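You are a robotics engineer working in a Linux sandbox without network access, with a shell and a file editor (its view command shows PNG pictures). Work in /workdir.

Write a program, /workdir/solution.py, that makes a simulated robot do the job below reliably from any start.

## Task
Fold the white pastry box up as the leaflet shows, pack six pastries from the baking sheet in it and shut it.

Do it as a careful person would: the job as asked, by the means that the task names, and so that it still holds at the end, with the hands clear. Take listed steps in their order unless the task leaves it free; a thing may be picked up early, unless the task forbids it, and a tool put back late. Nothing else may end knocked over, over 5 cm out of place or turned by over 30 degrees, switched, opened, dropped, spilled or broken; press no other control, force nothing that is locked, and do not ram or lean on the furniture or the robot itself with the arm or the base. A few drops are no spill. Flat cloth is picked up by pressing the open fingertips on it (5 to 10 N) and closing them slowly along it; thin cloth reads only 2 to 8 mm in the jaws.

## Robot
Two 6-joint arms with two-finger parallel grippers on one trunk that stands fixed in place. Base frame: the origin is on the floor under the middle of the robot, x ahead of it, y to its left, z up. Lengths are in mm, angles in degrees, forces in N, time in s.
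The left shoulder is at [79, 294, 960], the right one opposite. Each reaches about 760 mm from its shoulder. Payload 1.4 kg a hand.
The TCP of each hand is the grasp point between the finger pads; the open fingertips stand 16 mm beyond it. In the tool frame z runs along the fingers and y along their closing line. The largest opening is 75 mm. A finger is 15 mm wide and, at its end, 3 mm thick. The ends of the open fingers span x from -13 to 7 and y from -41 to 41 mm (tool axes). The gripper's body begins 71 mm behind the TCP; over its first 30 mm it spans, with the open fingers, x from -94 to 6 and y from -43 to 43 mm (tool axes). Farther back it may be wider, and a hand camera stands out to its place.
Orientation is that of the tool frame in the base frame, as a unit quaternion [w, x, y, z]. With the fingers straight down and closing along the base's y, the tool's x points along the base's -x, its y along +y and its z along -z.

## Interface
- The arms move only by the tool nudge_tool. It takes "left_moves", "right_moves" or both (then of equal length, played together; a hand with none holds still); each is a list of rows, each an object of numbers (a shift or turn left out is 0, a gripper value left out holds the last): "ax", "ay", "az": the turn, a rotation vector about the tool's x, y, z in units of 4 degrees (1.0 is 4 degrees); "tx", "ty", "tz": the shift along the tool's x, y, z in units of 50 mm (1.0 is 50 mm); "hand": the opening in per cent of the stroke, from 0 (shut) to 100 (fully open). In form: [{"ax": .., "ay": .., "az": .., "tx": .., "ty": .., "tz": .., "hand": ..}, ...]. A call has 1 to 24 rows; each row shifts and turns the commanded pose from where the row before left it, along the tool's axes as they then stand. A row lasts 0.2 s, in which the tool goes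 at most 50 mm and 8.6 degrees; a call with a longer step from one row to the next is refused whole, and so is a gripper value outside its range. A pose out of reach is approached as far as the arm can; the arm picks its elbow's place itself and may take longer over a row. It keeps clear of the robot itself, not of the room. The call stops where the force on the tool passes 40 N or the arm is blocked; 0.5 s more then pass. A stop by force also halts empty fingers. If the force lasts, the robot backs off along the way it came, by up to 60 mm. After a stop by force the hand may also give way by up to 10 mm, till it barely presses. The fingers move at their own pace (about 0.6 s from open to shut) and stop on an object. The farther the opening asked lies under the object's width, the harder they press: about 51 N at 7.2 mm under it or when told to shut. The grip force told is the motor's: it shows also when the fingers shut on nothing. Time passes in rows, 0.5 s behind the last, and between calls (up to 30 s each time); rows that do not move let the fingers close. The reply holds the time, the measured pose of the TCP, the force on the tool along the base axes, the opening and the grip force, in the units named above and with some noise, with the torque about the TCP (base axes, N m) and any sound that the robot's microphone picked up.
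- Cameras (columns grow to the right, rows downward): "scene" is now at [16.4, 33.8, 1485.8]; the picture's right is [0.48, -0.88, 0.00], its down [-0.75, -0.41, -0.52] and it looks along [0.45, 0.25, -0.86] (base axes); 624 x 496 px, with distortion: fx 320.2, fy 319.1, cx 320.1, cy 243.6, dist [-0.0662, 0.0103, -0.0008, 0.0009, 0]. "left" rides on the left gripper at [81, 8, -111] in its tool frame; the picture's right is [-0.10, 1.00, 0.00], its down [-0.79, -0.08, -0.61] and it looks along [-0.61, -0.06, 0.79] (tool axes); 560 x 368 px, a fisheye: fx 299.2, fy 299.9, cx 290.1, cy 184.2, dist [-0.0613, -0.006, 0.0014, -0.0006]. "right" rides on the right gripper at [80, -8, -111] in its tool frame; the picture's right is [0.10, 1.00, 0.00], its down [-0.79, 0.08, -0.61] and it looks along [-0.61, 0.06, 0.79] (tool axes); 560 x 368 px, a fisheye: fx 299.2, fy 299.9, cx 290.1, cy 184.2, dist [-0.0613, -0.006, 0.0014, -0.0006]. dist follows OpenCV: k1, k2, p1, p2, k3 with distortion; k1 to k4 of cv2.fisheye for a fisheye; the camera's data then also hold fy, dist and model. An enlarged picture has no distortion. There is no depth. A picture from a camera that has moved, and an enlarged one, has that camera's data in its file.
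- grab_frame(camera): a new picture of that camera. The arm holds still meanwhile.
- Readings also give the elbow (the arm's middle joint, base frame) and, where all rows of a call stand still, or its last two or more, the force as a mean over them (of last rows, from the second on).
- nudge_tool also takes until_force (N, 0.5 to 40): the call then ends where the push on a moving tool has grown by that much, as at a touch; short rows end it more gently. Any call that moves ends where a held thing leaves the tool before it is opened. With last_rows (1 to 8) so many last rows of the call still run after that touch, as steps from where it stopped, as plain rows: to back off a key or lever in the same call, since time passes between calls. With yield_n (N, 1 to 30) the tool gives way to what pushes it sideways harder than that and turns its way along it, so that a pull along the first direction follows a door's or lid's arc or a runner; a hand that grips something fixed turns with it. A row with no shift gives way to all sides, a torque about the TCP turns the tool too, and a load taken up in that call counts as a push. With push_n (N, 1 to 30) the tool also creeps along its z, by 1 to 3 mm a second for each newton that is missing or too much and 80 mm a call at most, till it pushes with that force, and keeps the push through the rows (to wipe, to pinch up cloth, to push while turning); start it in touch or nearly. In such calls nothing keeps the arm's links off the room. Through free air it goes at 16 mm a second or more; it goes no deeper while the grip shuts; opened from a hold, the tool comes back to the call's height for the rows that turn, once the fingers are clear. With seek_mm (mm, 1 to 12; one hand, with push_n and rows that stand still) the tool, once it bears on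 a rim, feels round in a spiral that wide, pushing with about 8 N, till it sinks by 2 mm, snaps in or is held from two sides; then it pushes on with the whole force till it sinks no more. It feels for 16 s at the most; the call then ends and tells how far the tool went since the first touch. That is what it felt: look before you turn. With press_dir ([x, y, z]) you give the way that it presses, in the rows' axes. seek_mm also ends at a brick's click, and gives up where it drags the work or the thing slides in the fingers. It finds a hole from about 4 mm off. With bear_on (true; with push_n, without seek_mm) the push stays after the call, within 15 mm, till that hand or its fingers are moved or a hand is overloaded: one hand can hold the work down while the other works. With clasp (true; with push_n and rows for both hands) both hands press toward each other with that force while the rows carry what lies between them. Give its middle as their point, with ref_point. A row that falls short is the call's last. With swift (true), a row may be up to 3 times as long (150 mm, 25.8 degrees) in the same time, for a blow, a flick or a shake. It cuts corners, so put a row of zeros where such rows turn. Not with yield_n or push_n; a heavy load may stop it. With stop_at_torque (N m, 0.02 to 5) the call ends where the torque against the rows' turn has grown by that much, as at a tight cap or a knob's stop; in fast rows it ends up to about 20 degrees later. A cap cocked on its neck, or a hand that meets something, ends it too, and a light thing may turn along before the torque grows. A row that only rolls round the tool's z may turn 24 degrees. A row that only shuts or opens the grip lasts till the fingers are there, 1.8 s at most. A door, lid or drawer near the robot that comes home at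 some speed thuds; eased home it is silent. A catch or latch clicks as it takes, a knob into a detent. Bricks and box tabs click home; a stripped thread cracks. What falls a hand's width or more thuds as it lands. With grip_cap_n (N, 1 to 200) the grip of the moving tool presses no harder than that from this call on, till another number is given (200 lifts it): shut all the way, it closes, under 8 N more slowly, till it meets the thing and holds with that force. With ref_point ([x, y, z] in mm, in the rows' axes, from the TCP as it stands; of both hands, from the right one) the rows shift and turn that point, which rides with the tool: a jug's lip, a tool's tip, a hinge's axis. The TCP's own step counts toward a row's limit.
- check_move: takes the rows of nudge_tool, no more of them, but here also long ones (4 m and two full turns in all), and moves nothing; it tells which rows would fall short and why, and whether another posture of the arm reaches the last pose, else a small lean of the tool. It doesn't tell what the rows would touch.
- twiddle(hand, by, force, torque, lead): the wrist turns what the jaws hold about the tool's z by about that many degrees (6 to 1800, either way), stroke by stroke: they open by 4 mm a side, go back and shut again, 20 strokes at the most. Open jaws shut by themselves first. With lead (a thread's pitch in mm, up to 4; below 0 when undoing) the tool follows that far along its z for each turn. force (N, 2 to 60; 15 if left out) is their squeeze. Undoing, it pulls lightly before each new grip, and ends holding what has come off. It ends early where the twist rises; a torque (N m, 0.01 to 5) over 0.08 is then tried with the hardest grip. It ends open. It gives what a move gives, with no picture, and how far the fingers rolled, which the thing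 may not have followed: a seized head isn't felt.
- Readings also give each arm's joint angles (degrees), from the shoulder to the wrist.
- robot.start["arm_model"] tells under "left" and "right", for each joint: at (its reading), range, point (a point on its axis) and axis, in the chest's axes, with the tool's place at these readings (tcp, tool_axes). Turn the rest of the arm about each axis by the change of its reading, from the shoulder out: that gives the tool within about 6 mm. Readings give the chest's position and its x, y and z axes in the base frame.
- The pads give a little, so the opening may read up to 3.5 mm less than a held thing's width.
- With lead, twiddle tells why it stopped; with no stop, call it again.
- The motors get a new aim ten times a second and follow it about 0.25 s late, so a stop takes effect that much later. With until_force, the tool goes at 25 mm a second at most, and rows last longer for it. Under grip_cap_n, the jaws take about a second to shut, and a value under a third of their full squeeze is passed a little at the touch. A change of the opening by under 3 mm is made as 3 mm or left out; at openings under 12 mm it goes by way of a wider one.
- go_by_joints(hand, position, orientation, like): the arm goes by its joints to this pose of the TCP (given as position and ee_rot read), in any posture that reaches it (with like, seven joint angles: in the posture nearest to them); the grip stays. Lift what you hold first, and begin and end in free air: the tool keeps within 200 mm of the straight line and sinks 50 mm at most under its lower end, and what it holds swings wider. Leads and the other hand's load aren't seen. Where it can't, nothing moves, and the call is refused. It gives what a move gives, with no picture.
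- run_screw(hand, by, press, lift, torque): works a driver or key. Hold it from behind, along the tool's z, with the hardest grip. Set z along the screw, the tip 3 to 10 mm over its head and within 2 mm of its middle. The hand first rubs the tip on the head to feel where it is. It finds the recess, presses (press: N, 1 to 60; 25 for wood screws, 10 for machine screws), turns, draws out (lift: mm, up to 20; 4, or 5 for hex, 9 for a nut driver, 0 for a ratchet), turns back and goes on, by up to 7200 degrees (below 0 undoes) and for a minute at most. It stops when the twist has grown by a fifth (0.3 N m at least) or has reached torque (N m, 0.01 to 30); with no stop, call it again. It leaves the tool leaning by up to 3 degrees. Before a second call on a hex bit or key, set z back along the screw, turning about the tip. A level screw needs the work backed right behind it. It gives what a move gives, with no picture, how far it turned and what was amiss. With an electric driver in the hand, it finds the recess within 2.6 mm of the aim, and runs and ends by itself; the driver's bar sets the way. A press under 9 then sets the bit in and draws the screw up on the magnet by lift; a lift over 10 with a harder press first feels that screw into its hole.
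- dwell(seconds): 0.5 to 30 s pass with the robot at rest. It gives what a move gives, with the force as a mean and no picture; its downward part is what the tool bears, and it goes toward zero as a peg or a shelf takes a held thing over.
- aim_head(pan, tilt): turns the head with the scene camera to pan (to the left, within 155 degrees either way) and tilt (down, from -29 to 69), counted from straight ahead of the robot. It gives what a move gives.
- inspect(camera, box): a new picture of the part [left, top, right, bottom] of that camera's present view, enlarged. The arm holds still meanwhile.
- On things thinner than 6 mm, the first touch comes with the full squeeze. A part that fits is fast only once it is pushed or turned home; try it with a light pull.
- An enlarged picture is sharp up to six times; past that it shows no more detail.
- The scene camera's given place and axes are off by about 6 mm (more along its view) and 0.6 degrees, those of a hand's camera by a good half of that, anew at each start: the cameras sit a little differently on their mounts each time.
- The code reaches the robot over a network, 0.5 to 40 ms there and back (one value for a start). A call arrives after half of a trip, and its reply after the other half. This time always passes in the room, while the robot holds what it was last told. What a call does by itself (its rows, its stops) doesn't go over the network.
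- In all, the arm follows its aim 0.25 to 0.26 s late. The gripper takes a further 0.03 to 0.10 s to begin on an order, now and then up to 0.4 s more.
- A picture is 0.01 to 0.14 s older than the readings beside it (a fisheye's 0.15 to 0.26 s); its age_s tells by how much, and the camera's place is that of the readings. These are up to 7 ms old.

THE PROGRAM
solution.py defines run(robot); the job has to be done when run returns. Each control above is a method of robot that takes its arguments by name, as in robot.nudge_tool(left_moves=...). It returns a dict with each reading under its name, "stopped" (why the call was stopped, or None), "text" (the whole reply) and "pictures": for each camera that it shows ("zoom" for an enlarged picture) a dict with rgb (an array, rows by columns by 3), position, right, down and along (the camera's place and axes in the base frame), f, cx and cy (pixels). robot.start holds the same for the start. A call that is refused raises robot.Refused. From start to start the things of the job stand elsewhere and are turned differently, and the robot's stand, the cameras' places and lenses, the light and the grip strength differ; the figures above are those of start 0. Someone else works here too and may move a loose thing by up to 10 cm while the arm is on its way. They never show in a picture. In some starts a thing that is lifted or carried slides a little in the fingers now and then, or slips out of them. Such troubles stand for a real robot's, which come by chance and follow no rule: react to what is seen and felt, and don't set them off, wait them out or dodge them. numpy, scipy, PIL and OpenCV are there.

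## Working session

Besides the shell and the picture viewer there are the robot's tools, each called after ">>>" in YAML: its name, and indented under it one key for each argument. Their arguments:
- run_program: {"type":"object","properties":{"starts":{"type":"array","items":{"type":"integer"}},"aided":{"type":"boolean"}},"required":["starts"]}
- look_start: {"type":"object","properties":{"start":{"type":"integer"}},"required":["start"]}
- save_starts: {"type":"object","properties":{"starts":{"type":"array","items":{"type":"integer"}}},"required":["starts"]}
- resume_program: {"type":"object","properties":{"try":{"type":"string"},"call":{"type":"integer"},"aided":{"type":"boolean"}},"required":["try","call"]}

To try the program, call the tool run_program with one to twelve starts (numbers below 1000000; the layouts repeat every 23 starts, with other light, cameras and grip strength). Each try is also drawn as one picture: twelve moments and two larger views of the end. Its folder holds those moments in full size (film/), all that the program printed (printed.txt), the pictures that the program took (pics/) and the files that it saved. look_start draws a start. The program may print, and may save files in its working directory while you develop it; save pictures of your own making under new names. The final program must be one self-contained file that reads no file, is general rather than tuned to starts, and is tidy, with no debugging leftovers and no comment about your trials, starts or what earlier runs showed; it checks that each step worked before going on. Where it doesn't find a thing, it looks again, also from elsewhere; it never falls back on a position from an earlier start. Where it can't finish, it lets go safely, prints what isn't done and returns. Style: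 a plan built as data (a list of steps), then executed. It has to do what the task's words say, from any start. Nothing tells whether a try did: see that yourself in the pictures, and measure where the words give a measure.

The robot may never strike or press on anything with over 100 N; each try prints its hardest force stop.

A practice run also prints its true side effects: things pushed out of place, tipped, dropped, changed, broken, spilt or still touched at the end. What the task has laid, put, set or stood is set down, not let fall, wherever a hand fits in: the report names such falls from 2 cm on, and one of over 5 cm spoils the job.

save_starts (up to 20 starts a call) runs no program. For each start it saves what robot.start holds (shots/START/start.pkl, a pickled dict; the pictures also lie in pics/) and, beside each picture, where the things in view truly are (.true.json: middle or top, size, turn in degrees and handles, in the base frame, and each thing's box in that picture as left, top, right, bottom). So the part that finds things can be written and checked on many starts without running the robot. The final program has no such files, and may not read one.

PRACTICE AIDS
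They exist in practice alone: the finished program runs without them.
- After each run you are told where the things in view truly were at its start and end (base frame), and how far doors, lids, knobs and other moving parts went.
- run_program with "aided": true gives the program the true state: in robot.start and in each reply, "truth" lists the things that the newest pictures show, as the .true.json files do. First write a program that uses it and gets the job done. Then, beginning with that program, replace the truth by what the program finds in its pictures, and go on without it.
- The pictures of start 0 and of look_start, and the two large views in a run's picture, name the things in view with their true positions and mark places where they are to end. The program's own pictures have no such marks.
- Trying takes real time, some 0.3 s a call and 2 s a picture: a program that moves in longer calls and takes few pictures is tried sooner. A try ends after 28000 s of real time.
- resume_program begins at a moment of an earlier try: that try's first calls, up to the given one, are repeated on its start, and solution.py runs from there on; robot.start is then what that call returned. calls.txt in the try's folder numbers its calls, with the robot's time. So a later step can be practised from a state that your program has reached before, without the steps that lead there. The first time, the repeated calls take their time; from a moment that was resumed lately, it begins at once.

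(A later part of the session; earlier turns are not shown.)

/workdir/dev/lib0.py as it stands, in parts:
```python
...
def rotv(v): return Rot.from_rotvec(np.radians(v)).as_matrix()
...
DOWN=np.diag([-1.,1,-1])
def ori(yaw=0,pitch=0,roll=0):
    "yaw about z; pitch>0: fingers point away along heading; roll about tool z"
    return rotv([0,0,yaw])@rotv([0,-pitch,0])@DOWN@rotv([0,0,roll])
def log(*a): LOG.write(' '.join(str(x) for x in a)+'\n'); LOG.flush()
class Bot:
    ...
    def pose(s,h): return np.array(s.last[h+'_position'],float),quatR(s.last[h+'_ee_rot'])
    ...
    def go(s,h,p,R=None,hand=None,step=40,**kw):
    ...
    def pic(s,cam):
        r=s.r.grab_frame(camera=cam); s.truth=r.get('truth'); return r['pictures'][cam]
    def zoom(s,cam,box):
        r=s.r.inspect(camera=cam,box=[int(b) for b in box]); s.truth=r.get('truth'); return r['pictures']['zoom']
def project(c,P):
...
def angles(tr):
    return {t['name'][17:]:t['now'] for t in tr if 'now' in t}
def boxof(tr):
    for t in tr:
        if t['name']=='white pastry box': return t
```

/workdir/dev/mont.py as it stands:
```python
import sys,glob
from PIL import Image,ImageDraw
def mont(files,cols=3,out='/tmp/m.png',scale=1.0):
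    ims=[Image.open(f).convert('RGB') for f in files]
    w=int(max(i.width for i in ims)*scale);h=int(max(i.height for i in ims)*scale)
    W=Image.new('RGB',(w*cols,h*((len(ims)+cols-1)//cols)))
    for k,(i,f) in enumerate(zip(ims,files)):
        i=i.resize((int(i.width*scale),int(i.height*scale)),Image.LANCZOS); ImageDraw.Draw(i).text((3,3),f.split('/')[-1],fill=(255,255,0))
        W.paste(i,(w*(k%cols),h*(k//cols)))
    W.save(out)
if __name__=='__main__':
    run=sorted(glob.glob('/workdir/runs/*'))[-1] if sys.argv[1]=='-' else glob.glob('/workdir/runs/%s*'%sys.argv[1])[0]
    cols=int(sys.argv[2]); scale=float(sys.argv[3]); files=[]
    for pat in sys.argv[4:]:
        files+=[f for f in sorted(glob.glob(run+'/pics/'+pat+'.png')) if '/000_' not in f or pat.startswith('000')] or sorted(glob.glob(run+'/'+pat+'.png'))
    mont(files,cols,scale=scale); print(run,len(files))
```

View /tmp/m.png

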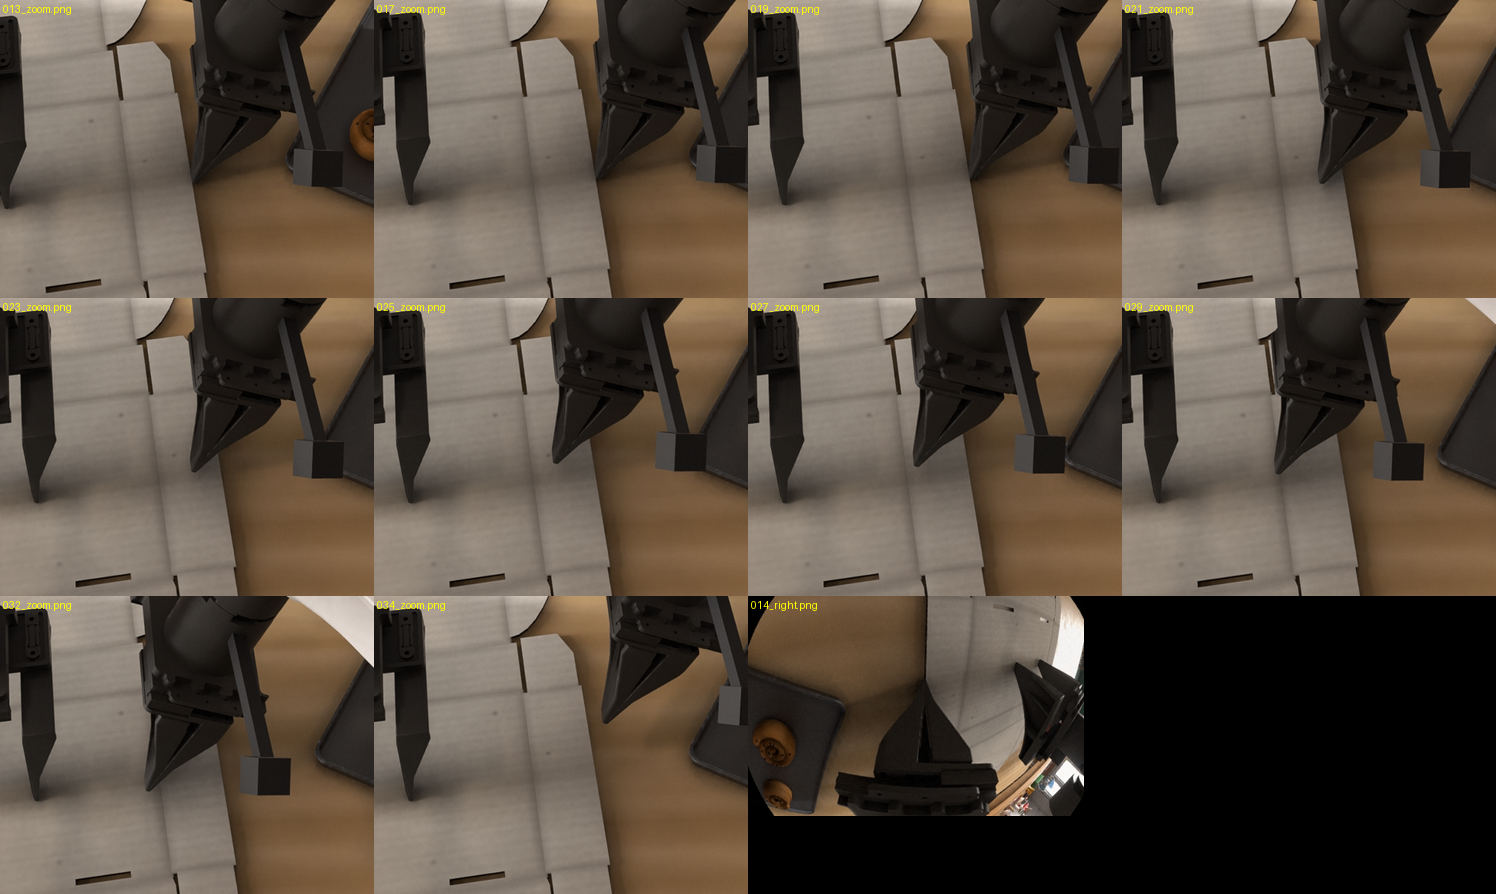

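```bash
cd /workdir/dev; cat > e2.py <<'E'
def run(robot):
    b=Bot(robot)
    sc=robot.start['pictures']['scene']
    bx=boxof(robot.start['truth']); B=rotv([0,0,bx['yaw']]); o=np.array(bx['centre'][:2]+[740.])
    W=lambda u,v,z: o+B@np.array([u,v,z])
    def z(p,w=40):
        u=project(sc,p)[0]; c=b.zoom('scene',[u[0]-w,u[1]-w*.8,u[0]+w,u[1]+w*.8]); t=boxof(b.truth); a=angles(b.truth); log({k:v for k,v in a.items() if abs(v)>0},t['centre'],t['yaw'],t['tilt']); return a.get('right side',0)
    hd=bx['yaw']+90
    off=[0,0,16]
    def tip(h,p,R,**k): return b.go(h,np.array(p)-R@off,R,**k)
    RL=ori(hd)
    tip('left',W(-40,0,40),RL,hand=100)
    for zz in (0,-25,-50):
        tip('left',W(-40,0,zz),RL)
    for tilt,g,pre in ((55,100,20),(45,0,20),(0,0,25),(15,0,25)):
        log('TILT',tilt,g,pre)
        RR=rotv([0,0,hd])@rotv([tilt,0,0])@DOWN
        off=[0,-38*g/100,16]
        tip('right',W(150,-55,100),RR,hand=g)
        for zz in (20,-6):
            tip('right',W(150,-55,zz),RR)
        for u in (135,125,135-pre):
            tip('right',W(u,-55,-6),RR)
        z(W(150,-55,0)); b.pic('right')
        for zz in (3,9,13,17,22):
            tip('right',W(135-pre,-55,zz),RR)
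            a=z(W(140,-55,0))
        if a>5:
            for u,zz in ((104,28),(95,30),(85,30),(75,30)):
                tip('right',W(u,-55,zz),RR); z(W(130,-55,0))
        tip('right',W(160,-55,50),RR)
        if z(W(130,-55,0))>5: break
E
cat lib0.py e2.py > ../solution.py
```

```text
(no output)
```

>>> run_program:
  starts: [14]
  aided: true

```text
start 14: the program ran to its end; ended at 46 s after 84 calls; force stops 0; side effects: bake box is still touched; picture: runs/009_start14/film.png
truly, at the start (base frame, mm): white pastry box middle [467.0, 156.0, 741.0], turned -84.0 degrees; pastry middle [574.0, -159.0, 753.0], turned -93.0 degrees; white pastry box inside top [469.0, 156.0, 743.0], turned -84.0 degrees; pastry middle [468.0, -189.0, 753.0], turned -143.0 degrees; pastry middle [430.0, -257.0, 753.0], turned 101.0 degrees; pastry middle [506.0, -121.0, 753.0], turned 125.0 degrees; pastry middle [498.0, -295.0, 753.0], turned -166.0 degrees; pastry middle [536.0, -227.0, 753.0], turned 95.0 degrees; white pastry box inner wall middle [320.0, 140.0, 741.0], turned to 0.0 degrees (shut 90.0, open 0.0); white pastry box wall top middle [345.0, 142.0, 741.0], turned to -0.0 degrees (shut 90.0, open 0.0); white pastry box front wall middle [369.0, 145.0, 741.0], turned to -0.0 degrees (shut 90.0, open 0.0); white pastry box right front ear middle [381.0, 23.0, 741.0], turned to -0.0 degrees (shut 90.0, open 0.0); baking sheet middle [502.0, -208.0, 744.0], turned -119.0 degrees; white pastry box left front ear middle [354.0, 267.0, 741.0], turned to -0.0 degrees (shut 90.0, open 0.0); white pastry box right side middle [480.0, 33.0, 741.0], turned to 0.0 degrees (shut 90.0, open 0.0); white pastry box left side middle [454.0, 278.0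, 741.0], turned to 0.0 degrees (shut 90.0, open 0.0)
truly, at the end (base frame, mm): white pastry box middle [467.0, 156.0, 741.0], turned -84.0 degrees; pastry middle [574.0, -159.0, 753.0], turned -93.0 degrees; white pastry box inside top [469.0, 156.0, 743.0], turned -84.0 degrees; pastry middle [468.0, -189.0, 753.0], turned -143.0 degrees; pastry middle [430.0, -257.0, 753.0], turned 101.0 degrees; pastry middle [506.0, -121.0, 753.0], turned 125.0 degrees; pastry middle [498.0, -295.0, 753.0], turned -166.0 degrees; pastry middle [536.0, -227.0, 753.0], turned 95.0 degrees; white pastry box left side middle [454.0, 278.0, 742.0], turned to 0.0 degrees (shut 90.0, open 0.0); white pastry box right front ear middle [381.0, 23.0, 742.0], turned to 0.0 degrees (shut 90.0, open 0.0); white pastry box right side middle [480.0, 33.0, 742.0], turned to 0.6 degrees (shut 90.0, open 0.0); white pastry box back wall middle [565.0, 166.0, 741.0], turned to 0.0 degrees (shut 90.0, open 0.0); white pastry box front wall middle [370.0, 145.0, 742.0], turned to 0.0 degrees (shut 90.0, open 0.0); white pastry box left back ear middle [551.0, 288.0, 742.0], turned to 0.0 degrees (shut 90.0, open 0.0); white pastry box left front ear middle [355.0, 267.0, 742.0], turned to 0.0 degrees (shut 90.0, open 0.0); white pastry box wall top middle [345.0, 143.0, 742.0], turned to -0.0 degrees (shut 90.0, open 0.0)
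truly, parts that move: white pastry box inner wall turns from 90 (shut) to 0 (open) degrees: 0 at the start, 0 to 0 on the way, -0 at the end; white pastry box wall top turns from 90 (shut) to 0 (open) degrees: -0 at the start, -0 to -0 on the way, -0 at the end; white pastry box front wall turns from 90 (shut) to 0 (open) degrees: -0 at the start, -0 to -0 on the way, 0 at the end; white pastry box right front ear turns from 90 (shut) to 0 (open) degrees: -0 at the start, -0 to -0 on the way, 0 at the end; white pastry box left front ear turns from 90 (shut) to 0 (open) degrees: -0 at the start, -0 to -0 on the way, 0 at the end; white pastry box right side turns from 90 (shut) to 0 (open) degrees: 0 at the start, 0 to 2.9 on the way, 0.6 at the end; white pastry box left side turns from 90 (shut) to 0 (open) degrees: 0 at the start, 0 to 0 on the way, 0 at the end; white pastry box back wall turns from 90 (shut) to 0 (open) degrees: -0 at the start, -0 to -0 on the way, 0 at the end
```

```bash
cd /workdir/dev; cut -c1-105 $(ls -d ../runs/* | tail -1)/log.txt; python3 mont.py - 6 0.5 '*zoom' '*right'
```

```text
t=2.2 left p [462.5 194.5 799.5] err [-0.3 -1.3  3.5] [ 0.  -0.2 -0. ] F [-5.1, 0.8, -0.2] gap 75.0 q [12
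t=2.9 left p [465.  195.2 759.6] err [ 2.2 -0.6  3.6] [ 0.  -0.2 -0. ] F [-2.1, -0.3, 0.2] gap 75.0 q [12
t=3.6 left p [465.2 194.5 756.8] err [ 2.4 -1.3 25.8] [-0.3 -0.1 -0.2] F [-5.2, 1.0, 9.2] gap 74.8 q [12.
t=4.4 left p [465.2 194.7 754.6] err [ 2.4 -1.1 48.6] [-0.6  0.1 -0.2] F [-4.9, 2.2, 18.5] gap 74.7 q [12
TILT 55 100 20
t=6.3 right p [428.2   8.3 880.4] err [ 1.1 -1.4  0.1] [-0.5 -0.2 -0. ] F [-3.2, -1.2, 1.3] gap 75.0 q [2
t=7.2 right p [430.2  10.6 802.2] err [3.1 0.9 1.9] [-0.4 -0.5 -0.1] F [-0.3, -1.1, 1.8] gap 75.0 q [22.8
t=8.0 right p [428.9   9.9 783.1] err [1.8 0.2 8.8] [0.1 0.1 0.1] F [-0.7, -1.8, 3.9] gap 74.8 q [22.7, 5
t=8.7 right p [431.3  16.9 784.3] err [ 5.8 -7.7 10. ] [ 0.2  0.4 -0.9] F [2.0, -1.5, 0.1] gap 75.0 q [23
t=9.4 right p [429.   26.9 784.3] err [ 4.5 -7.7 10. ] [ 0.5  0.5 -0.7] F [-2.7, -6.0, 5.7] gap 74.8 q [2
t=10.2 right p [434.3  29.3 783.9] err [ 10.9 -15.2   9.6] [-0.4  0.6 -1.9] F [-3.4, -8.6, 6.6] gap 75.0 
{} [467.0, 156.0, 741.0] -84.0 0
t=11.0 right p [434.4  29.1 785.1] err [ 11.  -15.4   1.8] [-0.4  0.4 -1.9] F [0.8, -7.6, 3.3] gap 75.0 q
{} [467.0, 156.0, 741.0] -84.0 0
t=11.7 right p [434.3  29.8 785.6] err [ 10.9 -14.7  -3.7] [-1.2  0.1 -2. ] F [2.9, -5.8, 1.6] gap 75.0 q
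{} [467.0, 156.0, 741.0] -84.0 0
t=12.5 right p [434.3  29.9 786.1] err [ 10.9 -14.6  -7.2] [-1.6 -0.1 -2.2] F [5.3, -2.3, -1.7] gap 75.0 
{} [467.0, 156.0, 741.0] -84.0 0
t=13.3 right p [434.   30.  786.8] err [ 10.6 -14.5 -10.5] [-1.7 -0.4 -2. ] F [3.0, -4.1, -1.1] gap 75.0 
{'right side': 0.4} [467.0, 156.0, 741.0] -84.0 0
t=14.1 right p [434.3  30.4 789.5] err [ 10.9 -14.1 -12.8] [-2.1 -0.7 -2.2] F [5.8, -1.8, -4.0] gap 75.0 
{'right side': 2.9} [467.0, 156.0, 741.0] -84.0 0
t=15.0 right p [427.3  -0.  825.7] err [-0.8  0.2 -4.6] [-0.3  0.2  0.1] F [4.1, 1.1, -1.2] gap 75.0 q [2
{'right side': 1.1} [467.0, 156.0, 741.0] -84.0 0
TILT 45 0 20
t=16.5 right p [427.3 -12.6 848.2] err [-1.9 -2.4 -3.1] [ 0.   0.7 -0.2] F [1.6, 0.0, -1.1] gap 0.0 q [22
t=17.4 right p [431.2  -9.8 773.9] err [2.  0.4 2.6] [ 0.4  0.  -0.3] F [-2.0, 0.2, 1.2] gap 0.0 q [22.5,
t=18.2 right p [430.3  -9.  753.3] err [1.1 1.2 8. ] [ 0.7  0.2 -0.2] F [-3.4, -3.4, 3.9] gap 0.0 q [22.6
t=18.9 right p [431.9  -3.7 753.4] err [ 4.3 -8.4  8.1] [ 0.1  0.9 -1.3] F [-4.8, -6.9, 6.0] gap 0.0 q [2
t=19.6 right p [430.4   6.1 754.2] err [ 3.9 -8.6  8.9] [ 0.3  0.5 -0.9] F [-2.6, -6.2, 5.3] gap 0.0 q [2
t=20.4 right p [430.4   7.3 754.8] err [  4.9 -17.3   9.5] [-0.4  1.5 -1.6] F [-0.2, -9.2, 6.4] gap 0.0 q
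{} [467.0, 156.0, 741.0] -84.0 0
t=21.2 right p [430.5   7.1 755.5] err [  5.  -17.5   1.2] [-0.6  1.6 -1.6] F [-1.3, -6.9, 3.8] gap 0.0 q
{} [467.0, 156.0, 741.0] -84.0 0
t=22.0 right p [430.8   7.5 756.6] err [  5.3 -17.1  -3.7] [-1.4  1.2 -1.6] F [6.0, -5.0, -0.1] gap 0.0 q
{} [467.0, 156.0, 741.0] -84.0 0
t=22.7 right p [431.    8.3 757.5] err [  5.5 -16.3  -6.8] [-1.7  0.8 -1.6] F [4.4, -1.9, -1.4] gap 0.0 q
{} [467.0, 156.0, 741.0] -84.0 0
t=23.5 right p [423.1  20.8 761.3] err [-2.4 -3.8 -7. ] [-1.5  0.3 -0. ] F [0.4, 0.3, -0.5] gap 0.0 q [26
{} [467.0, 156.0, 741.0] -84.0 0
t=24.3 right p [425.4  21.5 766.6] err [-0.1 -3.1 -6.7] [-1.  -0.1 -0.1] F [-0.5, 0.0, -1.3] gap 0.0 q [2
{} [467.0, 156.0, 741.0] -84.0 0
t=25.2 right p [432.5 -18.6 797.7] err [ 2.3  1.5 -3.6] [-0.3  0.2 -0.2] F [-0.1, 1.2, 0.0] gap 0.0 q [21
{} [467.0, 156.0, 741.0] -84.0 0
TILT 0 0 25
t=27.0 right p [430.8   3.  858.7] err [2.8 1.9 2.7] [ 0.7 -0.9  0.3] F [-5.0, -3.2, -0.6] gap 0.0 q [36.
t=28.0 right p [430.1   5.4 779.7] err [2.1 4.3 3.7] [ 0.5 -0.7  0.4] F [-1.2, -1.8, 1.0] gap 0.0 q [36.8
t=28.8 right p [428.3   3.2 758.5] err [0.3 2.1 8.5] [ 0.2 -0.3  0.3] F [-4.9, -4.4, 3.8] gap 0.0 q [36.8
t=29.5 right p [427.5   5.8 758.6] err [  1.1 -10.2   8.6] [-1.3  0.3 -0. ] F [-5.6, -5.7, 2.4] gap 0.0 q
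t=30.3 right p [427.2  12.  758.7] err [  1.8 -13.9   8.7] [-2.4  0.3  0.1] F [-6.4, -5.6, 2.0] gap 0.0 q
t=31.1 right p [437.4  25.9 768.7] err [ 13.6 -15.   18.7] [-1.7 -1.9 -0.4] F [0.1, -5.2, 4.6] gap 0.0 q 
{} [467.0, 156.0, 741.0] -84.0 0
t=31.9 right p [430.4  22.4 759.8] err [  6.6 -18.5   0.8] [-3.2 -0.4 -0. ] F [1.8, -2.1, 2.8] gap 0.0 q 
{} [467.0, 156.0, 741.0] -84.0 0
t=32.6 right p [422.8  16.4 752.6] err [ -1.  -24.5 -12.4] [-4.8  1.5 -0. ] F [1.1, -2.5, -3.6] gap 0.0 q
{'right side': 1.7} [467.0, 156.0, 741.0] -84.0 0
t=33.4 right p [424.4  32.7 764.3] err [ 0.6 -8.2 -4.7] [-1.7  0.   0.5] F [0.0, 0.2, -1.3] gap 0.0 q [40
{'right side': 0.4} [467.0, 156.0, 741.0] -84.0 0
t=34.2 right p [422.3  35.3 767.9] err [-1.5 -5.6 -5.1] [-1.2  0.4  0.7] F [1.1, -1.0, -0.4] gap 0.0 q [4
{} [467.0, 156.0, 741.0] -84.0 0
t=35.0 right p [420.9  34.5 772.5] err [-2.9 -6.4 -5.5] [-1.3  0.6  0.4] F [0.0, 0.0, 0.2] gap 0.0 q [40.
{} [467.0, 156.0, 741.0] -84.0 0
t=35.9 right p [432.3  -7.7 807.8] err [3.3 1.2 1.8] [-0.2 -0.8 -0. ] F [6.2, 4.3, 0.2] gap 0.0 q [35.7, 
{} [467.0, 156.0, 741.0] -84.0 0
TILT 15 0 25
t=36.9 right p [428.2  -3.2 851.9] err [-0.2 -0.2 -3.6] [-0.5  0.2  0.2] F [-2.3, -0.8, -1.1] gap 0.0 q [
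t=37.8 right p [429.1  -2.2 778.9] err [0.7 0.8 3.4] [-0.  -0.6 -0.1] F [-1.7, -0.6, 0.7] gap 0.0 q [32.0
t=38.6 right p [428.   -2.8 758.1] err [-0.4  0.2  8.6] [-0.  -0.2 -0. ] F [-2.5, -1.9, 4.9] gap 0.0 q [3
t=39.3 right p [426.7   0.  758.1] err [ -0.1 -11.9   8.6] [-1.2  0.8 -0.3] F [-5.4, -6.8, 4.1] gap 0.0 q
t=40.0 right p [427.7   5.9 758.4] err [  1.9 -15.9   8.9] [-2.4  0.4 -0.5] F [-1.2, -3.6, 3.7] gap 0.0 q
t=40.8 right p [428.2  15.2 758.5] err [  4.  -21.5   9. ] [-3.5  0.2 -0.6] F [-4.1, -8.7, 5.6] gap 0.0 q
{} [467.0, 156.0, 741.0] -84.0 0
t=41.6 right p [428.5  14.9 760. ] err [  4.3 -21.8   1.5] [-3.6  0.  -0.5] F [0.9, -3.3, 1.6] gap 0.0 q 
{} [467.0, 156.0, 741.0] -84.0 0
t=42.4 right p [428.4  15.1 760.3] err [  4.2 -21.6  -4.2] [-3.7  0.  -0.5] F [0.5, -5.4, 0.5] gap 0.0 q 
{'right side': 0.6} [467.0, 156.0, 741.0] -84.0 0
t=43.1 right p [423.9  30.9 767.6] err [-0.3 -5.8 -0.9] [-1.5  0.1  0.6] F [-1.0, -0.4, -0.5] gap 0.0 q [
{'right side': 0.6} [467.0, 156.0, 741.0] -84.0 0
t=44.0 right p [423.8  33.5 767.8] err [-0.4 -3.2 -4.7] [-1.1  0.1  0.5] F [-2.6, -2.1, 0.0] gap 0.0 q [3
{'right side': 0.6} [467.0, 156.0, 741.0] -84.0 0
t=44.8 right p [424.5  32.6 771.5] err [ 0.3 -4.1 -6. ] [-1.1  0.   0.3] F [4.2, 2.2, -1.8] gap 0.0 q [35
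{'right side': 0.6} [467.0, 156.0, 741.0] -84.0 0
t=45.8 right p [428.4 -11.3 803.2] err [-1.1  1.7 -2.3] [-0.4  0.1  0. ] F [4.8, 2.8, -0.8] gap 0.0 q [31
{'right side': 0.6} [467.0, 156.0, 741.0] -84.0 0
/workdir/runs/009_start14 32
```

View /tmp/m.png

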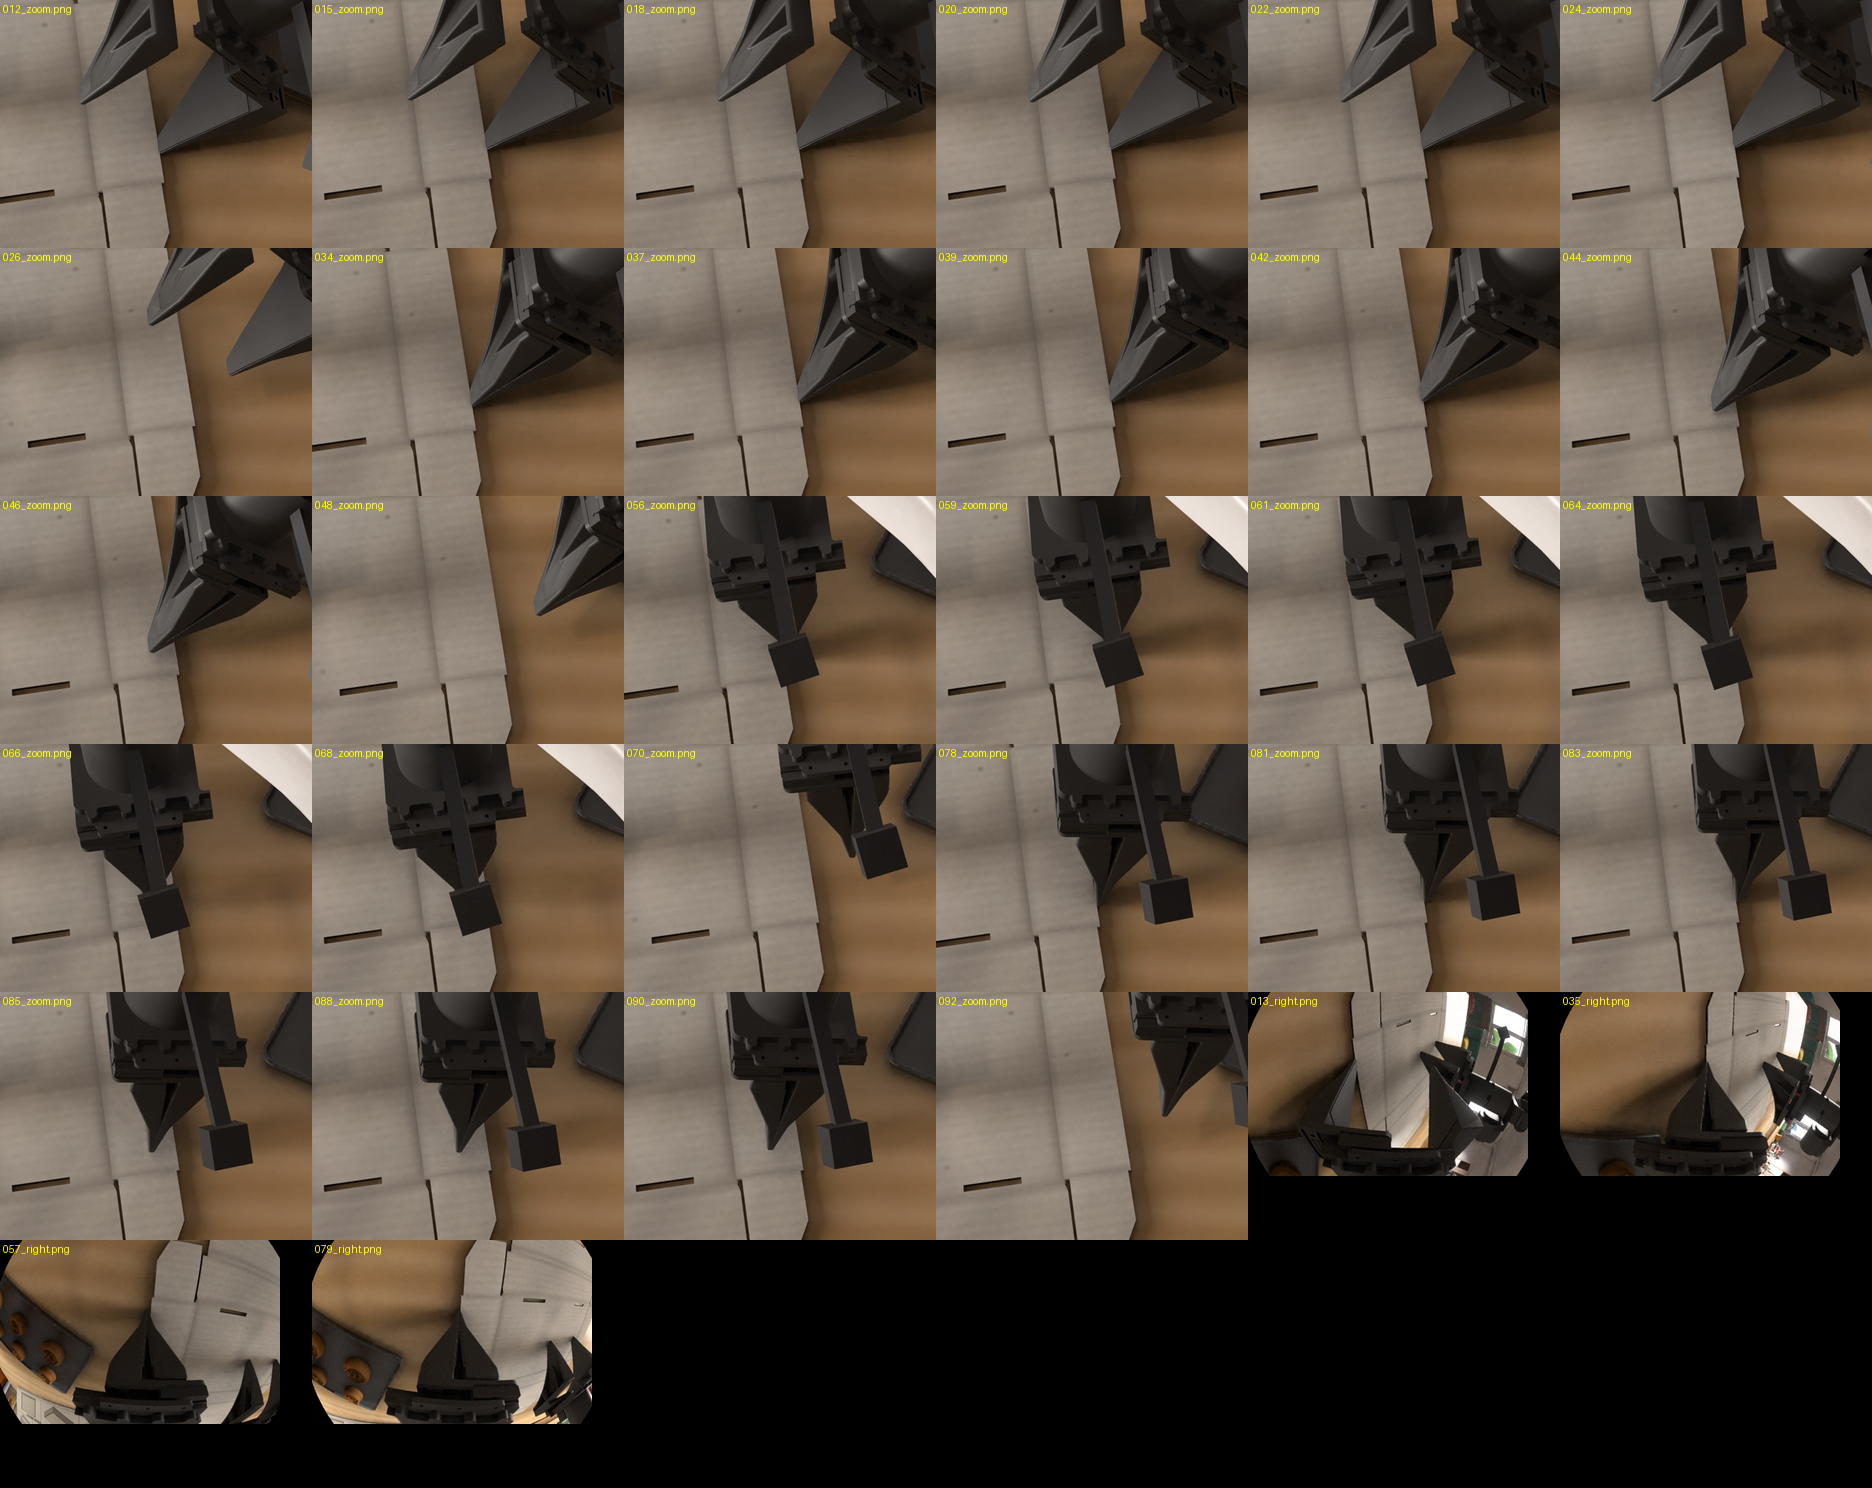

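```bash
cd /workdir/dev; cat > e2.py <<'E'
def run(robot):
    b=Bot(robot)
    sc=robot.start['pictures']['scene']
    bx=boxof(robot.start['truth']); B=rotv([0,0,bx['yaw']]); o=np.array(bx['centre'][:2]+[740.])
    W=lambda u,v,z: o+B@np.array([u,v,z])
    def z(p,w=50):
        u=project(sc,p)[0]; c=b.zoom('scene',[u[0]-w,u[1]-w*.8,u[0]+w,u[1]+w*.8]); t=boxof(b.truth); a=angles(b.truth); log('   ',{k:v for k,v in a.items() if abs(v)>0},t['centre'],t['yaw'],t['tilt']); return a.get('right side',0)
    hd=bx['yaw']+90
    off=[0,0,16]
    def tip(h,p,R,**k): return b.go(h,np.array(p)-R@off,R,**k)
    RL=ori(hd)
    tip('left',W(-40,0,40),RL,hand=100)
    tip('left',W(-40,0,-45),RL,step=15)
    tilt,g,pre=55,100,20
    RR=rotv([0,0,hd])@rotv([tilt,0,0])@DOWN
    off=[0,-38*g/100,16]; V=-30
    tip('right',W(150,V,100),RR,hand=g)
    for zz in (20,-6):
        tip('right',W(150,V,zz),RR)
    tip('right',W(135-pre,V,-6),RR,step=10)
    for u,zz in ((115,22),(115,28),(115,34),(110,38),(100,38),(90,36),(80,32),(70,28),(120,28),(60,25),(120,28),(50,22),(120,28)):
        tip('right',W(u,V,zz),RR,step=10); z(W(120,V,0))
    b.dw=robot.dwell(seconds=20); z(W(120,V,0))
E
cat lib0.py e2.py > ../solution.py
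```

```text
(no output)
```

>>> run_program:
  starts: [14]
  aided: true

```text
start 14: the program ran to its end; ended at 47 s after 34 calls; force stops 0; side effects: bake box is still touched; picture: runs/010_start14/film.png
truly, at the start (base frame, mm): white pastry box middle [467.0, 156.0, 741.0], turned -84.0 degrees; pastry middle [574.0, -159.0, 753.0], turned -93.0 degrees; white pastry box inside top [469.0, 156.0, 743.0], turned -84.0 degrees; pastry middle [468.0, -189.0, 753.0], turned -143.0 degrees; pastry middle [430.0, -257.0, 753.0], turned 101.0 degrees; pastry middle [506.0, -121.0, 753.0], turned 125.0 degrees; pastry middle [498.0, -295.0, 753.0], turned -166.0 degrees; pastry middle [536.0, -227.0, 753.0], turned 95.0 degrees; white pastry box inner wall middle [320.0, 140.0, 741.0], turned to 0.0 degrees (shut 90.0, open 0.0); white pastry box wall top middle [345.0, 142.0, 741.0], turned to -0.0 degrees (shut 90.0, open 0.0); white pastry box front wall middle [369.0, 145.0, 741.0], turned to -0.0 degrees (shut 90.0, open 0.0); white pastry box right front ear middle [381.0, 23.0, 741.0], turned to -0.0 degrees (shut 90.0, open 0.0); baking sheet middle [502.0, -208.0, 744.0], turned -119.0 degrees; white pastry box left front ear middle [354.0, 267.0, 741.0], turned to -0.0 degrees (shut 90.0, open 0.0); white pastry box right side middle [480.0, 33.0, 741.0], turned to 0.0 degrees (shut 90.0, open 0.0); white pastry box left side middle [454.0, 278.0, 741.0], turned to 0.0 degrees (shut 90.0, open 0.0)
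truly, at the end (base frame, mm): white pastry box middle [467.0, 156.0, 741.0], turned -84.0 degrees; pastry middle [574.0, -159.0, 753.0], turned -93.0 degrees; white pastry box inside top [469.0, 156.0, 743.0], turned -84.0 degrees; pastry middle [468.0, -189.0, 753.0], turned -143.0 degrees; pastry middle [430.0, -257.0, 753.0], turned 101.0 degrees; pastry middle [506.0, -121.0, 753.0], turned 125.0 degrees; pastry middle [498.0, -295.0, 753.0], turned -166.0 degrees; pastry middle [536.0, -227.0, 753.0], turned 95.0 degrees; white pastry box right side middle [480.0, 33.0, 741.0], turned to 0.0 degrees (shut 90.0, open 0.0); white pastry box left side middle [454.0, 278.0, 742.0], turned to 0.0 degrees (shut 90.0, open 0.0); white pastry box right front ear middle [381.0, 23.0, 742.0], turned to 0.0 degrees (shut 90.0, open 0.0); white pastry box back wall middle [565.0, 166.0, 741.0], turned to 0.0 degrees (shut 90.0, open 0.0); white pastry box front wall middle [370.0, 145.0, 742.0], turned to 0.0 degrees (shut 90.0, open 0.0); white pastry box left back ear middle [551.0, 288.0, 742.0], turned to 0.0 degrees (shut 90.0, open 0.0); white pastry box left front ear middle [355.0, 267.0, 742.0], turned to 0.0 degrees (shut 90.0, open 0.0); white pastry box wall top middle [345.0, 143.0, 742.0], turned to -0.0 degrees (shut 90.0, open 0.0)
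truly, parts that move: white pastry box inner wall turns from 90 (shut) to 0 (open) degrees: 0 at the start, 0 to 0 on the way, -0 at the end; white pastry box wall top turns from 90 (shut) to 0 (open) degrees: -0 at the start, -0 to -0 on the way, -0 at the end; white pastry box front wall turns from 90 (shut) to 0 (open) degrees: -0 at the start, -0 to -0 on the way, 0 at the end; white pastry box right front ear turns from 90 (shut) to 0 (open) degrees: -0 at the start, -0 to -0 on the way, 0 at the end; white pastry box left front ear turns from 90 (shut) to 0 (open) degrees: -0 at the start, -0 to -0 on the way, 0 at the end; white pastry box right side turns from 90 (shut) to 0 (open) degrees: 0 at the start, 0 to 0 on the way, 0 at the end; white pastry box left side turns from 90 (shut) to 0 (open) degrees: 0 at the start, 0 to 0 on the way, 0 at the end; white pastry box back wall turns from 90 (shut) to 0 (open) degrees: -0 at the start, -0 to -0 on the way, 0 at the end
```

```bash
cd /workdir/dev; cut -c1-95 $(ls -d ../runs/* | tail -1)/log.txt; python3 mont.py - 5 0.45 '*zoom'
```

```text
t=2.2 left p [462.5 194.5 799.5] err [-0.3 -1.3  3.5] [ 0.  -0.2 -0. ] F [-5.1, 0.8, -0.2] gap 
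t=3.9 left p [465.3 193.3 755.1] err [ 2.5 -2.5 44.1] [-0.5 -0.  -0.3] F [-4.9, 2.3, 16.2] gap 
t=6.0 right p [451.2  10.2 881.9] err [-0.7 -2.1  1.6] [-0.3 -0.  -0.3] F [-5.0, -1.0, 1.0] gap
t=7.0 right p [452.8  12.6 803.5] err [0.9 0.3 3.2] [-0.2 -0.3 -0.2] F [2.7, -0.1, 1.3] gap 75.
t=7.7 right p [452.   11.5 783.4] err [ 0.1 -0.8  9.1] [ 0.4  0.2 -0.2] F [-7.1, -1.5, 3.9] gap
t=9.0 right p [458.2  31.7 784.6] err [  9.9 -15.4  10.3] [-0.2  0.5 -2. ] F [-2.2, -7.7, 5.6] 
t=10.2 right p [447.6  46.1 795.7] err [-0.7 -1.  -6.6] [-0.9 -0.1 -0.1] F [-1.4, -1.0, -1.6] g
    {} [467.0, 156.0, 741.0] -84.0 0
t=10.9 right p [447.8  45.6 801.3] err [-0.5 -1.5 -7. ] [-0.7 -0.1 -0.1] F [0.5, 0.0, 0.5] gap 
    {} [467.0, 156.0, 741.0] -84.0 0
t=11.7 right p [447.4  45.6 806.8] err [-0.9 -1.5 -7.5] [-0.7  0.2 -0.1] F [0.1, 0.4, -0.4] gap
    {} [467.0, 156.0, 741.0] -84.0 0
t=12.5 right p [447.8  49.5 811.3] err [ 0.  -2.6 -7. ] [-0.6  0.3 -0.1] F [-0.4, -1.9, -0.2] g
    {} [467.0, 156.0, 741.0] -84.0 0
t=13.4 right p [446.3  59.8 816.9] err [-0.4 -2.3 -1.4] [-0.1  0.2  0.1] F [-1.2, -0.4, -0.4] g
    {} [467.0, 156.0, 741.0] -84.0 0
t=14.4 right p [444.9  70.4 817.4] err [-0.8 -1.6  1.1] [0.2 0.1 0.1] F [-4.6, -2.4, 2.4] gap 7
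    {} [467.0, 156.0, 741.0] -84.0 0
t=15.4 right p [443.9  80.  813.4] err [-0.7 -1.9  1.1] [0.1 0.1 0.1] F [0.2, -0.2, -0.8] gap 7
    {} [467.0, 156.0, 741.0] -84.0 0
t=16.4 right p [443.3  89.4 809.6] err [-0.3 -2.5  1.3] [0.1 0.1 0.1] F [-2.2, -0.7, 0.1] gap 7
    {} [467.0, 156.0, 741.0] -84.0 0
t=18.2 right p [448.2  42.7 803.5] err [-0.6  0.5 -4.8] [-0.3  0.3 -0.1] F [-0.1, 0.6, -0.2] ga
    {} [467.0, 156.0, 741.0] -84.0 0
t=20.1 right p [441. 100. 807.] err [-1.5 -1.8  1.7] [0.1 0.  0.2] F [-0.9, -1.7, 0.0] gap 75.0
    {} [467.0, 156.0, 741.0] -84.0 0
t=22.1 right p [448.8  43.2 803.2] err [ 0.   1.  -5.1] [-0.3  0.1 -0.1] F [1.9, 1.1, -0.6] gap
    {} [467.0, 156.0, 741.0] -84.0 0
t=24.3 right p [440.3 109.6 803.5] err [-1.2 -2.2  1.2] [0.1 0.1 0.1] F [-1.3, -1.9, 0.7] gap 7
    {} [467.0, 156.0, 741.0] -84.0 0
t=26.5 right p [447.7  43.  804. ] err [-1.1  0.8 -4.3] [-0.3  0.1 -0.1] F [-2.1, -0.3, 0.1] ga
    {} [467.0, 156.0, 741.0] -84.0 0
    {} [467.0, 156.0, 741.0] -84.0 0
/workdir/runs/010_start14 14
```

View /tmp/m.png

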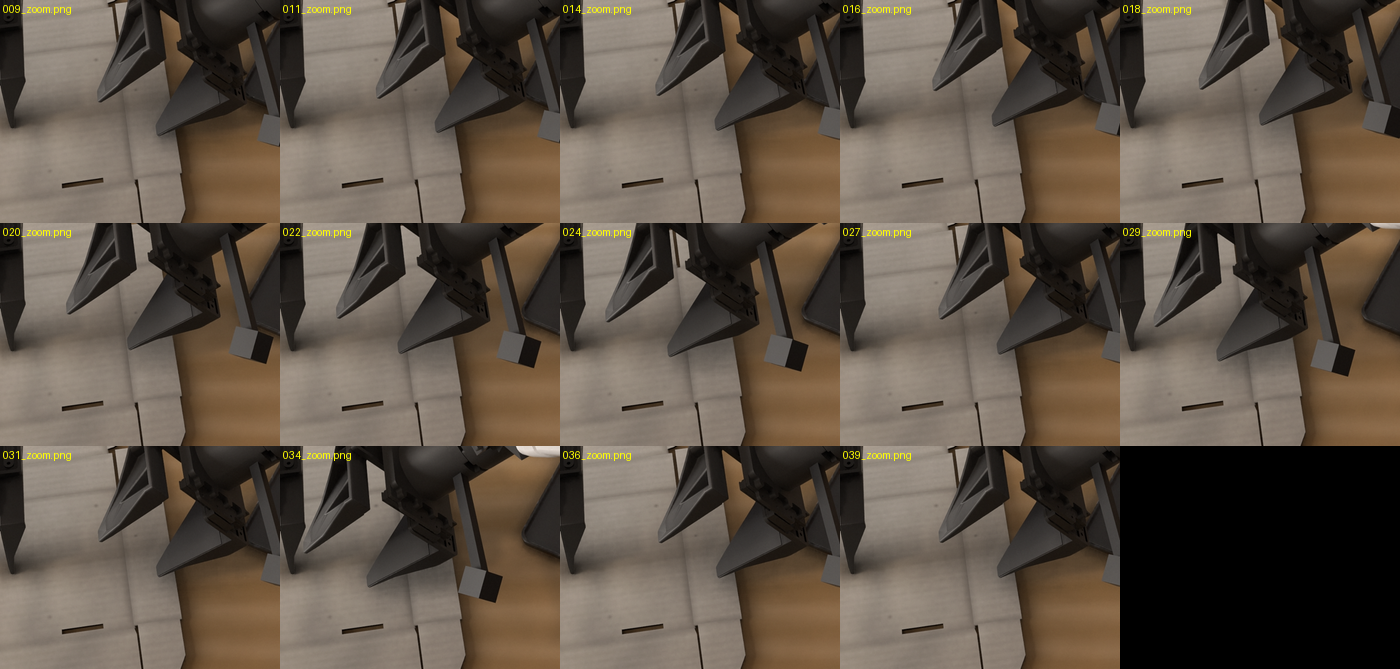

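```bash
cd /workdir/dev; cat > e2.py <<'E'
def run(robot):
    b=Bot(robot); b.show=lambda h:None
    sc=robot.start['pictures']['scene']
    bx=boxof(robot.start['truth']); B=rotv([0,0,bx['yaw']]); o=np.array(bx['centre'][:2]+[740.])
    W=lambda u,v,z: o+B@np.array([u,v,z])
    def z(p,w=50):
        u=project(sc,p)[0]; c=b.zoom('scene',[u[0]-w,u[1]-w*.8,u[0]+w,u[1]+w*.8]); t=boxof(b.truth); a=angles(b.truth); return a.get('right side',0),t['centre'],t['yaw']
    hd=bx['yaw']+90
    off=[0,0,16]
    def tip(h,p,R,**k):
        b.go(h,np.array(p)-R@off,R,**k); pp,RR=b.pose(h); return B.T@(pp+RR@off-o)
    RL=ori(hd)
    tip('left',W(-50,-20,40),RL,hand=100)
    tip('left',W(-50,-20,-55),RL,step=15)
    V=-25
    for tilt,g,pre,st in ((10,100,30,4),(25,100,30,4),(40,100,30,4),(55,100,30,4),(64,100,30,4),(25,100,18,4),(25,100,40,4),(55,100,40,4),(25,100,30,20)):
        RR=rotv([0,0,hd])@rotv([tilt,0,0])@DOWN
        off=[0,-38*g/100,16]
        tip('right',W(148,V,50),RR,hand=g)
        a0=tip('right',W(148,V,-6),RR,step=20)
        a1=tip('right',W(133-pre,V,-6),RR,step=10); F=b.last['right_contact_force']
        res=[]
        for zz in (18,26,34):
            a2=tip('right',W(133-pre,V,zz),RR,step=st); res.append(a2)
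        an=z(W(120,V,0))
        tip('right',W(150,V,45),RR)
        log(tilt,pre,st,'down',a0,'edge',a1,F,'up',*res,an,'rest',z(W(120,V,0))[0])
        if an[0]>1:
            tip('right',W(150,V,70),RR); tip('right',W(100,V,70),RR); tip('right',W(100,V,30),RR); tip('right',W(128,V,10),RR,step=10); tip('right',W(128,V,-20),RR,step=10); tip('right',W(128,V,40),RR)
            log('   flat',z(W(120,V,0))[0])
E
cat lib0.py e2.py > ../solution.py
```

```text
(no output)
```

>>> run_program:
  starts: [14]
  aided: true

```text
start 14: the program ran to its end; ended at 91 s after 97 calls; force stops 0; side effects: bake box is still touched; picture: runs/011_start14/film.png
truly, at the start (base frame, mm): white pastry box middle [467.0, 156.0, 741.0], turned -84.0 degrees; pastry middle [574.0, -159.0, 753.0], turned -93.0 degrees; white pastry box inside top [469.0, 156.0, 743.0], turned -84.0 degrees; pastry middle [468.0, -189.0, 753.0], turned -143.0 degrees; pastry middle [430.0, -257.0, 753.0], turned 101.0 degrees; pastry middle [506.0, -121.0, 753.0], turned 125.0 degrees; pastry middle [498.0, -295.0, 753.0], turned -166.0 degrees; pastry middle [536.0, -227.0, 753.0], turned 95.0 degrees; white pastry box inner wall middle [320.0, 140.0, 741.0], turned to 0.0 degrees (shut 90.0, open 0.0); white pastry box wall top middle [345.0, 142.0, 741.0], turned to -0.0 degrees (shut 90.0, open 0.0); white pastry box front wall middle [369.0, 145.0, 741.0], turned to -0.0 degrees (shut 90.0, open 0.0); white pastry box right front ear middle [381.0, 23.0, 741.0], turned to -0.0 degrees (shut 90.0, open 0.0); baking sheet middle [502.0, -208.0, 744.0], turned -119.0 degrees; white pastry box left front ear middle [354.0, 267.0, 741.0], turned to -0.0 degrees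 (shut 90.0, open 0.0); white pastry box right side middle [480.0, 33.0, 741.0], turned to 0.0 degrees (shut 90.0, open 0.0); white pastry box left side middle [454.0, 278.0, 741.0], turned to 0.0 degrees (shut 90.0, open 0.0)
truly, at the end (base frame, mm): white pastry box middle [468.0, 158.0, 741.0], turned -84.0 degrees; pastry middle [574.0, -159.0, 753.0], turned -93.0 degrees; white pastry box inside top [470.0, 158.0, 743.0], turned -84.0 degrees; pastry middle [468.0, -189.0, 753.0], turned -143.0 degrees; pastry middle [430.0, -257.0, 753.0], turned 101.0 degrees; pastry middle [506.0, -121.0, 753.0], turned 125.0 degrees; pastry middle [498.0, -295.0, 753.0], turned -166.0 degrees; pastry middle [536.0, -227.0, 753.0], turned 95.0 degrees; white pastry box right side middle [481.0, 35.0, 742.0], turned to 0.9 degrees (shut 90.0, open 0.0); white pastry box left side middle [454.0, 280.0, 742.0], turned to 0.0 degrees (shut 90.0, open 0.0); white pastry box right front ear middle [382.0, 24.0, 742.0], turned to 0.0 degrees (shut 90.0, open 0.0); white pastry box front wall middle [370.0, 147.0, 742.0], turned to 0.0 degrees (shut 90.0, open 0.0); white pastry box left front ear middle [355.0, 269.0, 742.0], turned to 0.0 degrees (shut 90.0, open 0.0); white pastry box wall top middle [345.0, 144.0, 742.0], turned to -0.0 degrees (shut 90.0, open 0.0); white pastry box back wall middle [566.0, 168.0, 741.0], turned to 0.0 degrees (shut 90.0, open 0.0); white pastry box inner wall middle [321.0, 141.0, 742.0], turned to -0.0 degrees (shut 90.0, open 0.0)
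truly, parts that move: white pastry box inner wall turns from 90 (shut) to 0 (open) degrees: 0 at the start, 0 to 0 on the way, -0 at the end; white pastry box wall top turns from 90 (shut) to 0 (open) degrees: -0 at the start, -0 to -0 on the way, -0 at the end; white pastry box front wall turns from 90 (shut) to 0 (open) degrees: -0 at the start, -0 to -0 on the way, 0 at the end; white pastry box right front ear turns from 90 (shut) to 0 (open) degrees: -0 at the start, -0 to -0 on the way, 0 at the end; white pastry box left front ear turns from 90 (shut) to 0 (open) degrees: -0 at the start, -0 to -0 on the way, 0 at the end; white pastry box right side turns from 90 (shut) to 0 (open) degrees: 0 at the start, 0 to 4.1 on the way, 0.9 at the end; white pastry box left side turns from 90 (shut) to 0 (open) degrees: 0 at the start, 0 to 0 on the way, 0 at the end; white pastry box back wall turns from 90 (shut) to 0 (open) degrees: -0 at the start, -0 to -0 on the way, 0 at the end
```

```bash
cd /workdir/dev; cat $(ls -d ../runs/* | tail -1)/log.txt
```

```text
10 30 4 down [163.4 -42.1   3.4] edge [147.1 -32.8   5.5] [-3.4, -2.2, 1.8] up [143.9 -35.4  19.7] [143.  -33.8  31.5] [143.1 -35.5  32.3] (0.0, [467.0, 156.0, 741.0], -84.0) rest 0.0
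25 30 4 down [145.3 -31.3   3.4] edge [136.5 -31.7   2.9] [-2.6, -8.4, 7.2] up [110.2 -35.   10. ] [105.4 -33.3  13.9] [105.6 -34.5  19.5] (-0.0, [467.0, 156.0, 741.0], -84.0) rest -0.0
40 30 4 down [145.  -31.5   3. ] edge [130.1 -17.8   4.3] [3.0, -9.0, 7.4] up [130.6 -26.7   5.3] [130.5 -30.9   6.8] [106.9 -37.9  18.1] (-0.0, [467.0, 156.0, 741.0], -84.0) rest -0.0
55 30 4 down [145.4 -33.2   2.3] edge [129.9 -25.1   3.5] [-3.8, -13.8, 9.4] up [130.4 -24.3   5.7] [130.7 -24.2   6.3] [130.3 -23.9   8.3] (1.8, [467.0, 156.0, 741.0], -84.0) rest 1.1
   flat -0.0
64 30 4 down [145.6 -30.9   2.4] edge [129.2 -24.    3.5] [-2.4, -14.9, 9.5] up [129.5 -23.1   6. ] [129.8 -22.7   6.4] [129.7 -22.6   9.1] (3.4, [468.0, 157.0, 741.0], -84.0) rest 1.1
   flat -0.0
25 18 4 down [146.  -33.1   2.9] edge [140.9 -33.2   3. ] [-4.3, -7.9, 6.7] up [118.2 -32.7  11.6] [116.1 -31.6  17.2] [117.6 -34.4  20.2] (-0.0, [468.0, 157.0, 741.0], -84.0) rest -0.0
25 40 4 down [144.6 -32.5   3.2] edge [130.  -30.    3.8] [3.5, -5.4, 7.1] up [128.5 -30.7   6.2] [ 96.8 -36.5  15.2] [ 94.8 -35.1  19.9] (-0.0, [468.0, 157.0, 741.0], -84.0) rest -0.0
55 40 4 down [144.7 -33.6   2.8] edge [128.1 -25.4   3.6] [-3.8, -16.6, 10.0] up [128.5 -24.5   6. ] [128.5 -24.4   6.3] [128.4 -24.2   6.9] (-0.0, [468.0, 157.0, 741.0], -84.0) rest 1.2
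25 30 20 down [146.1 -32.5   2.8] edge [135.  -31.9   3.1] [-3.9, -8.4, 7.2] up [128.8 -29.7   7.8] [107.  -35.2  16.9] [105.6 -34.6  19.6] (0.9, [468.0, 158.0, 741.0], -84.0) rest 0.9
```

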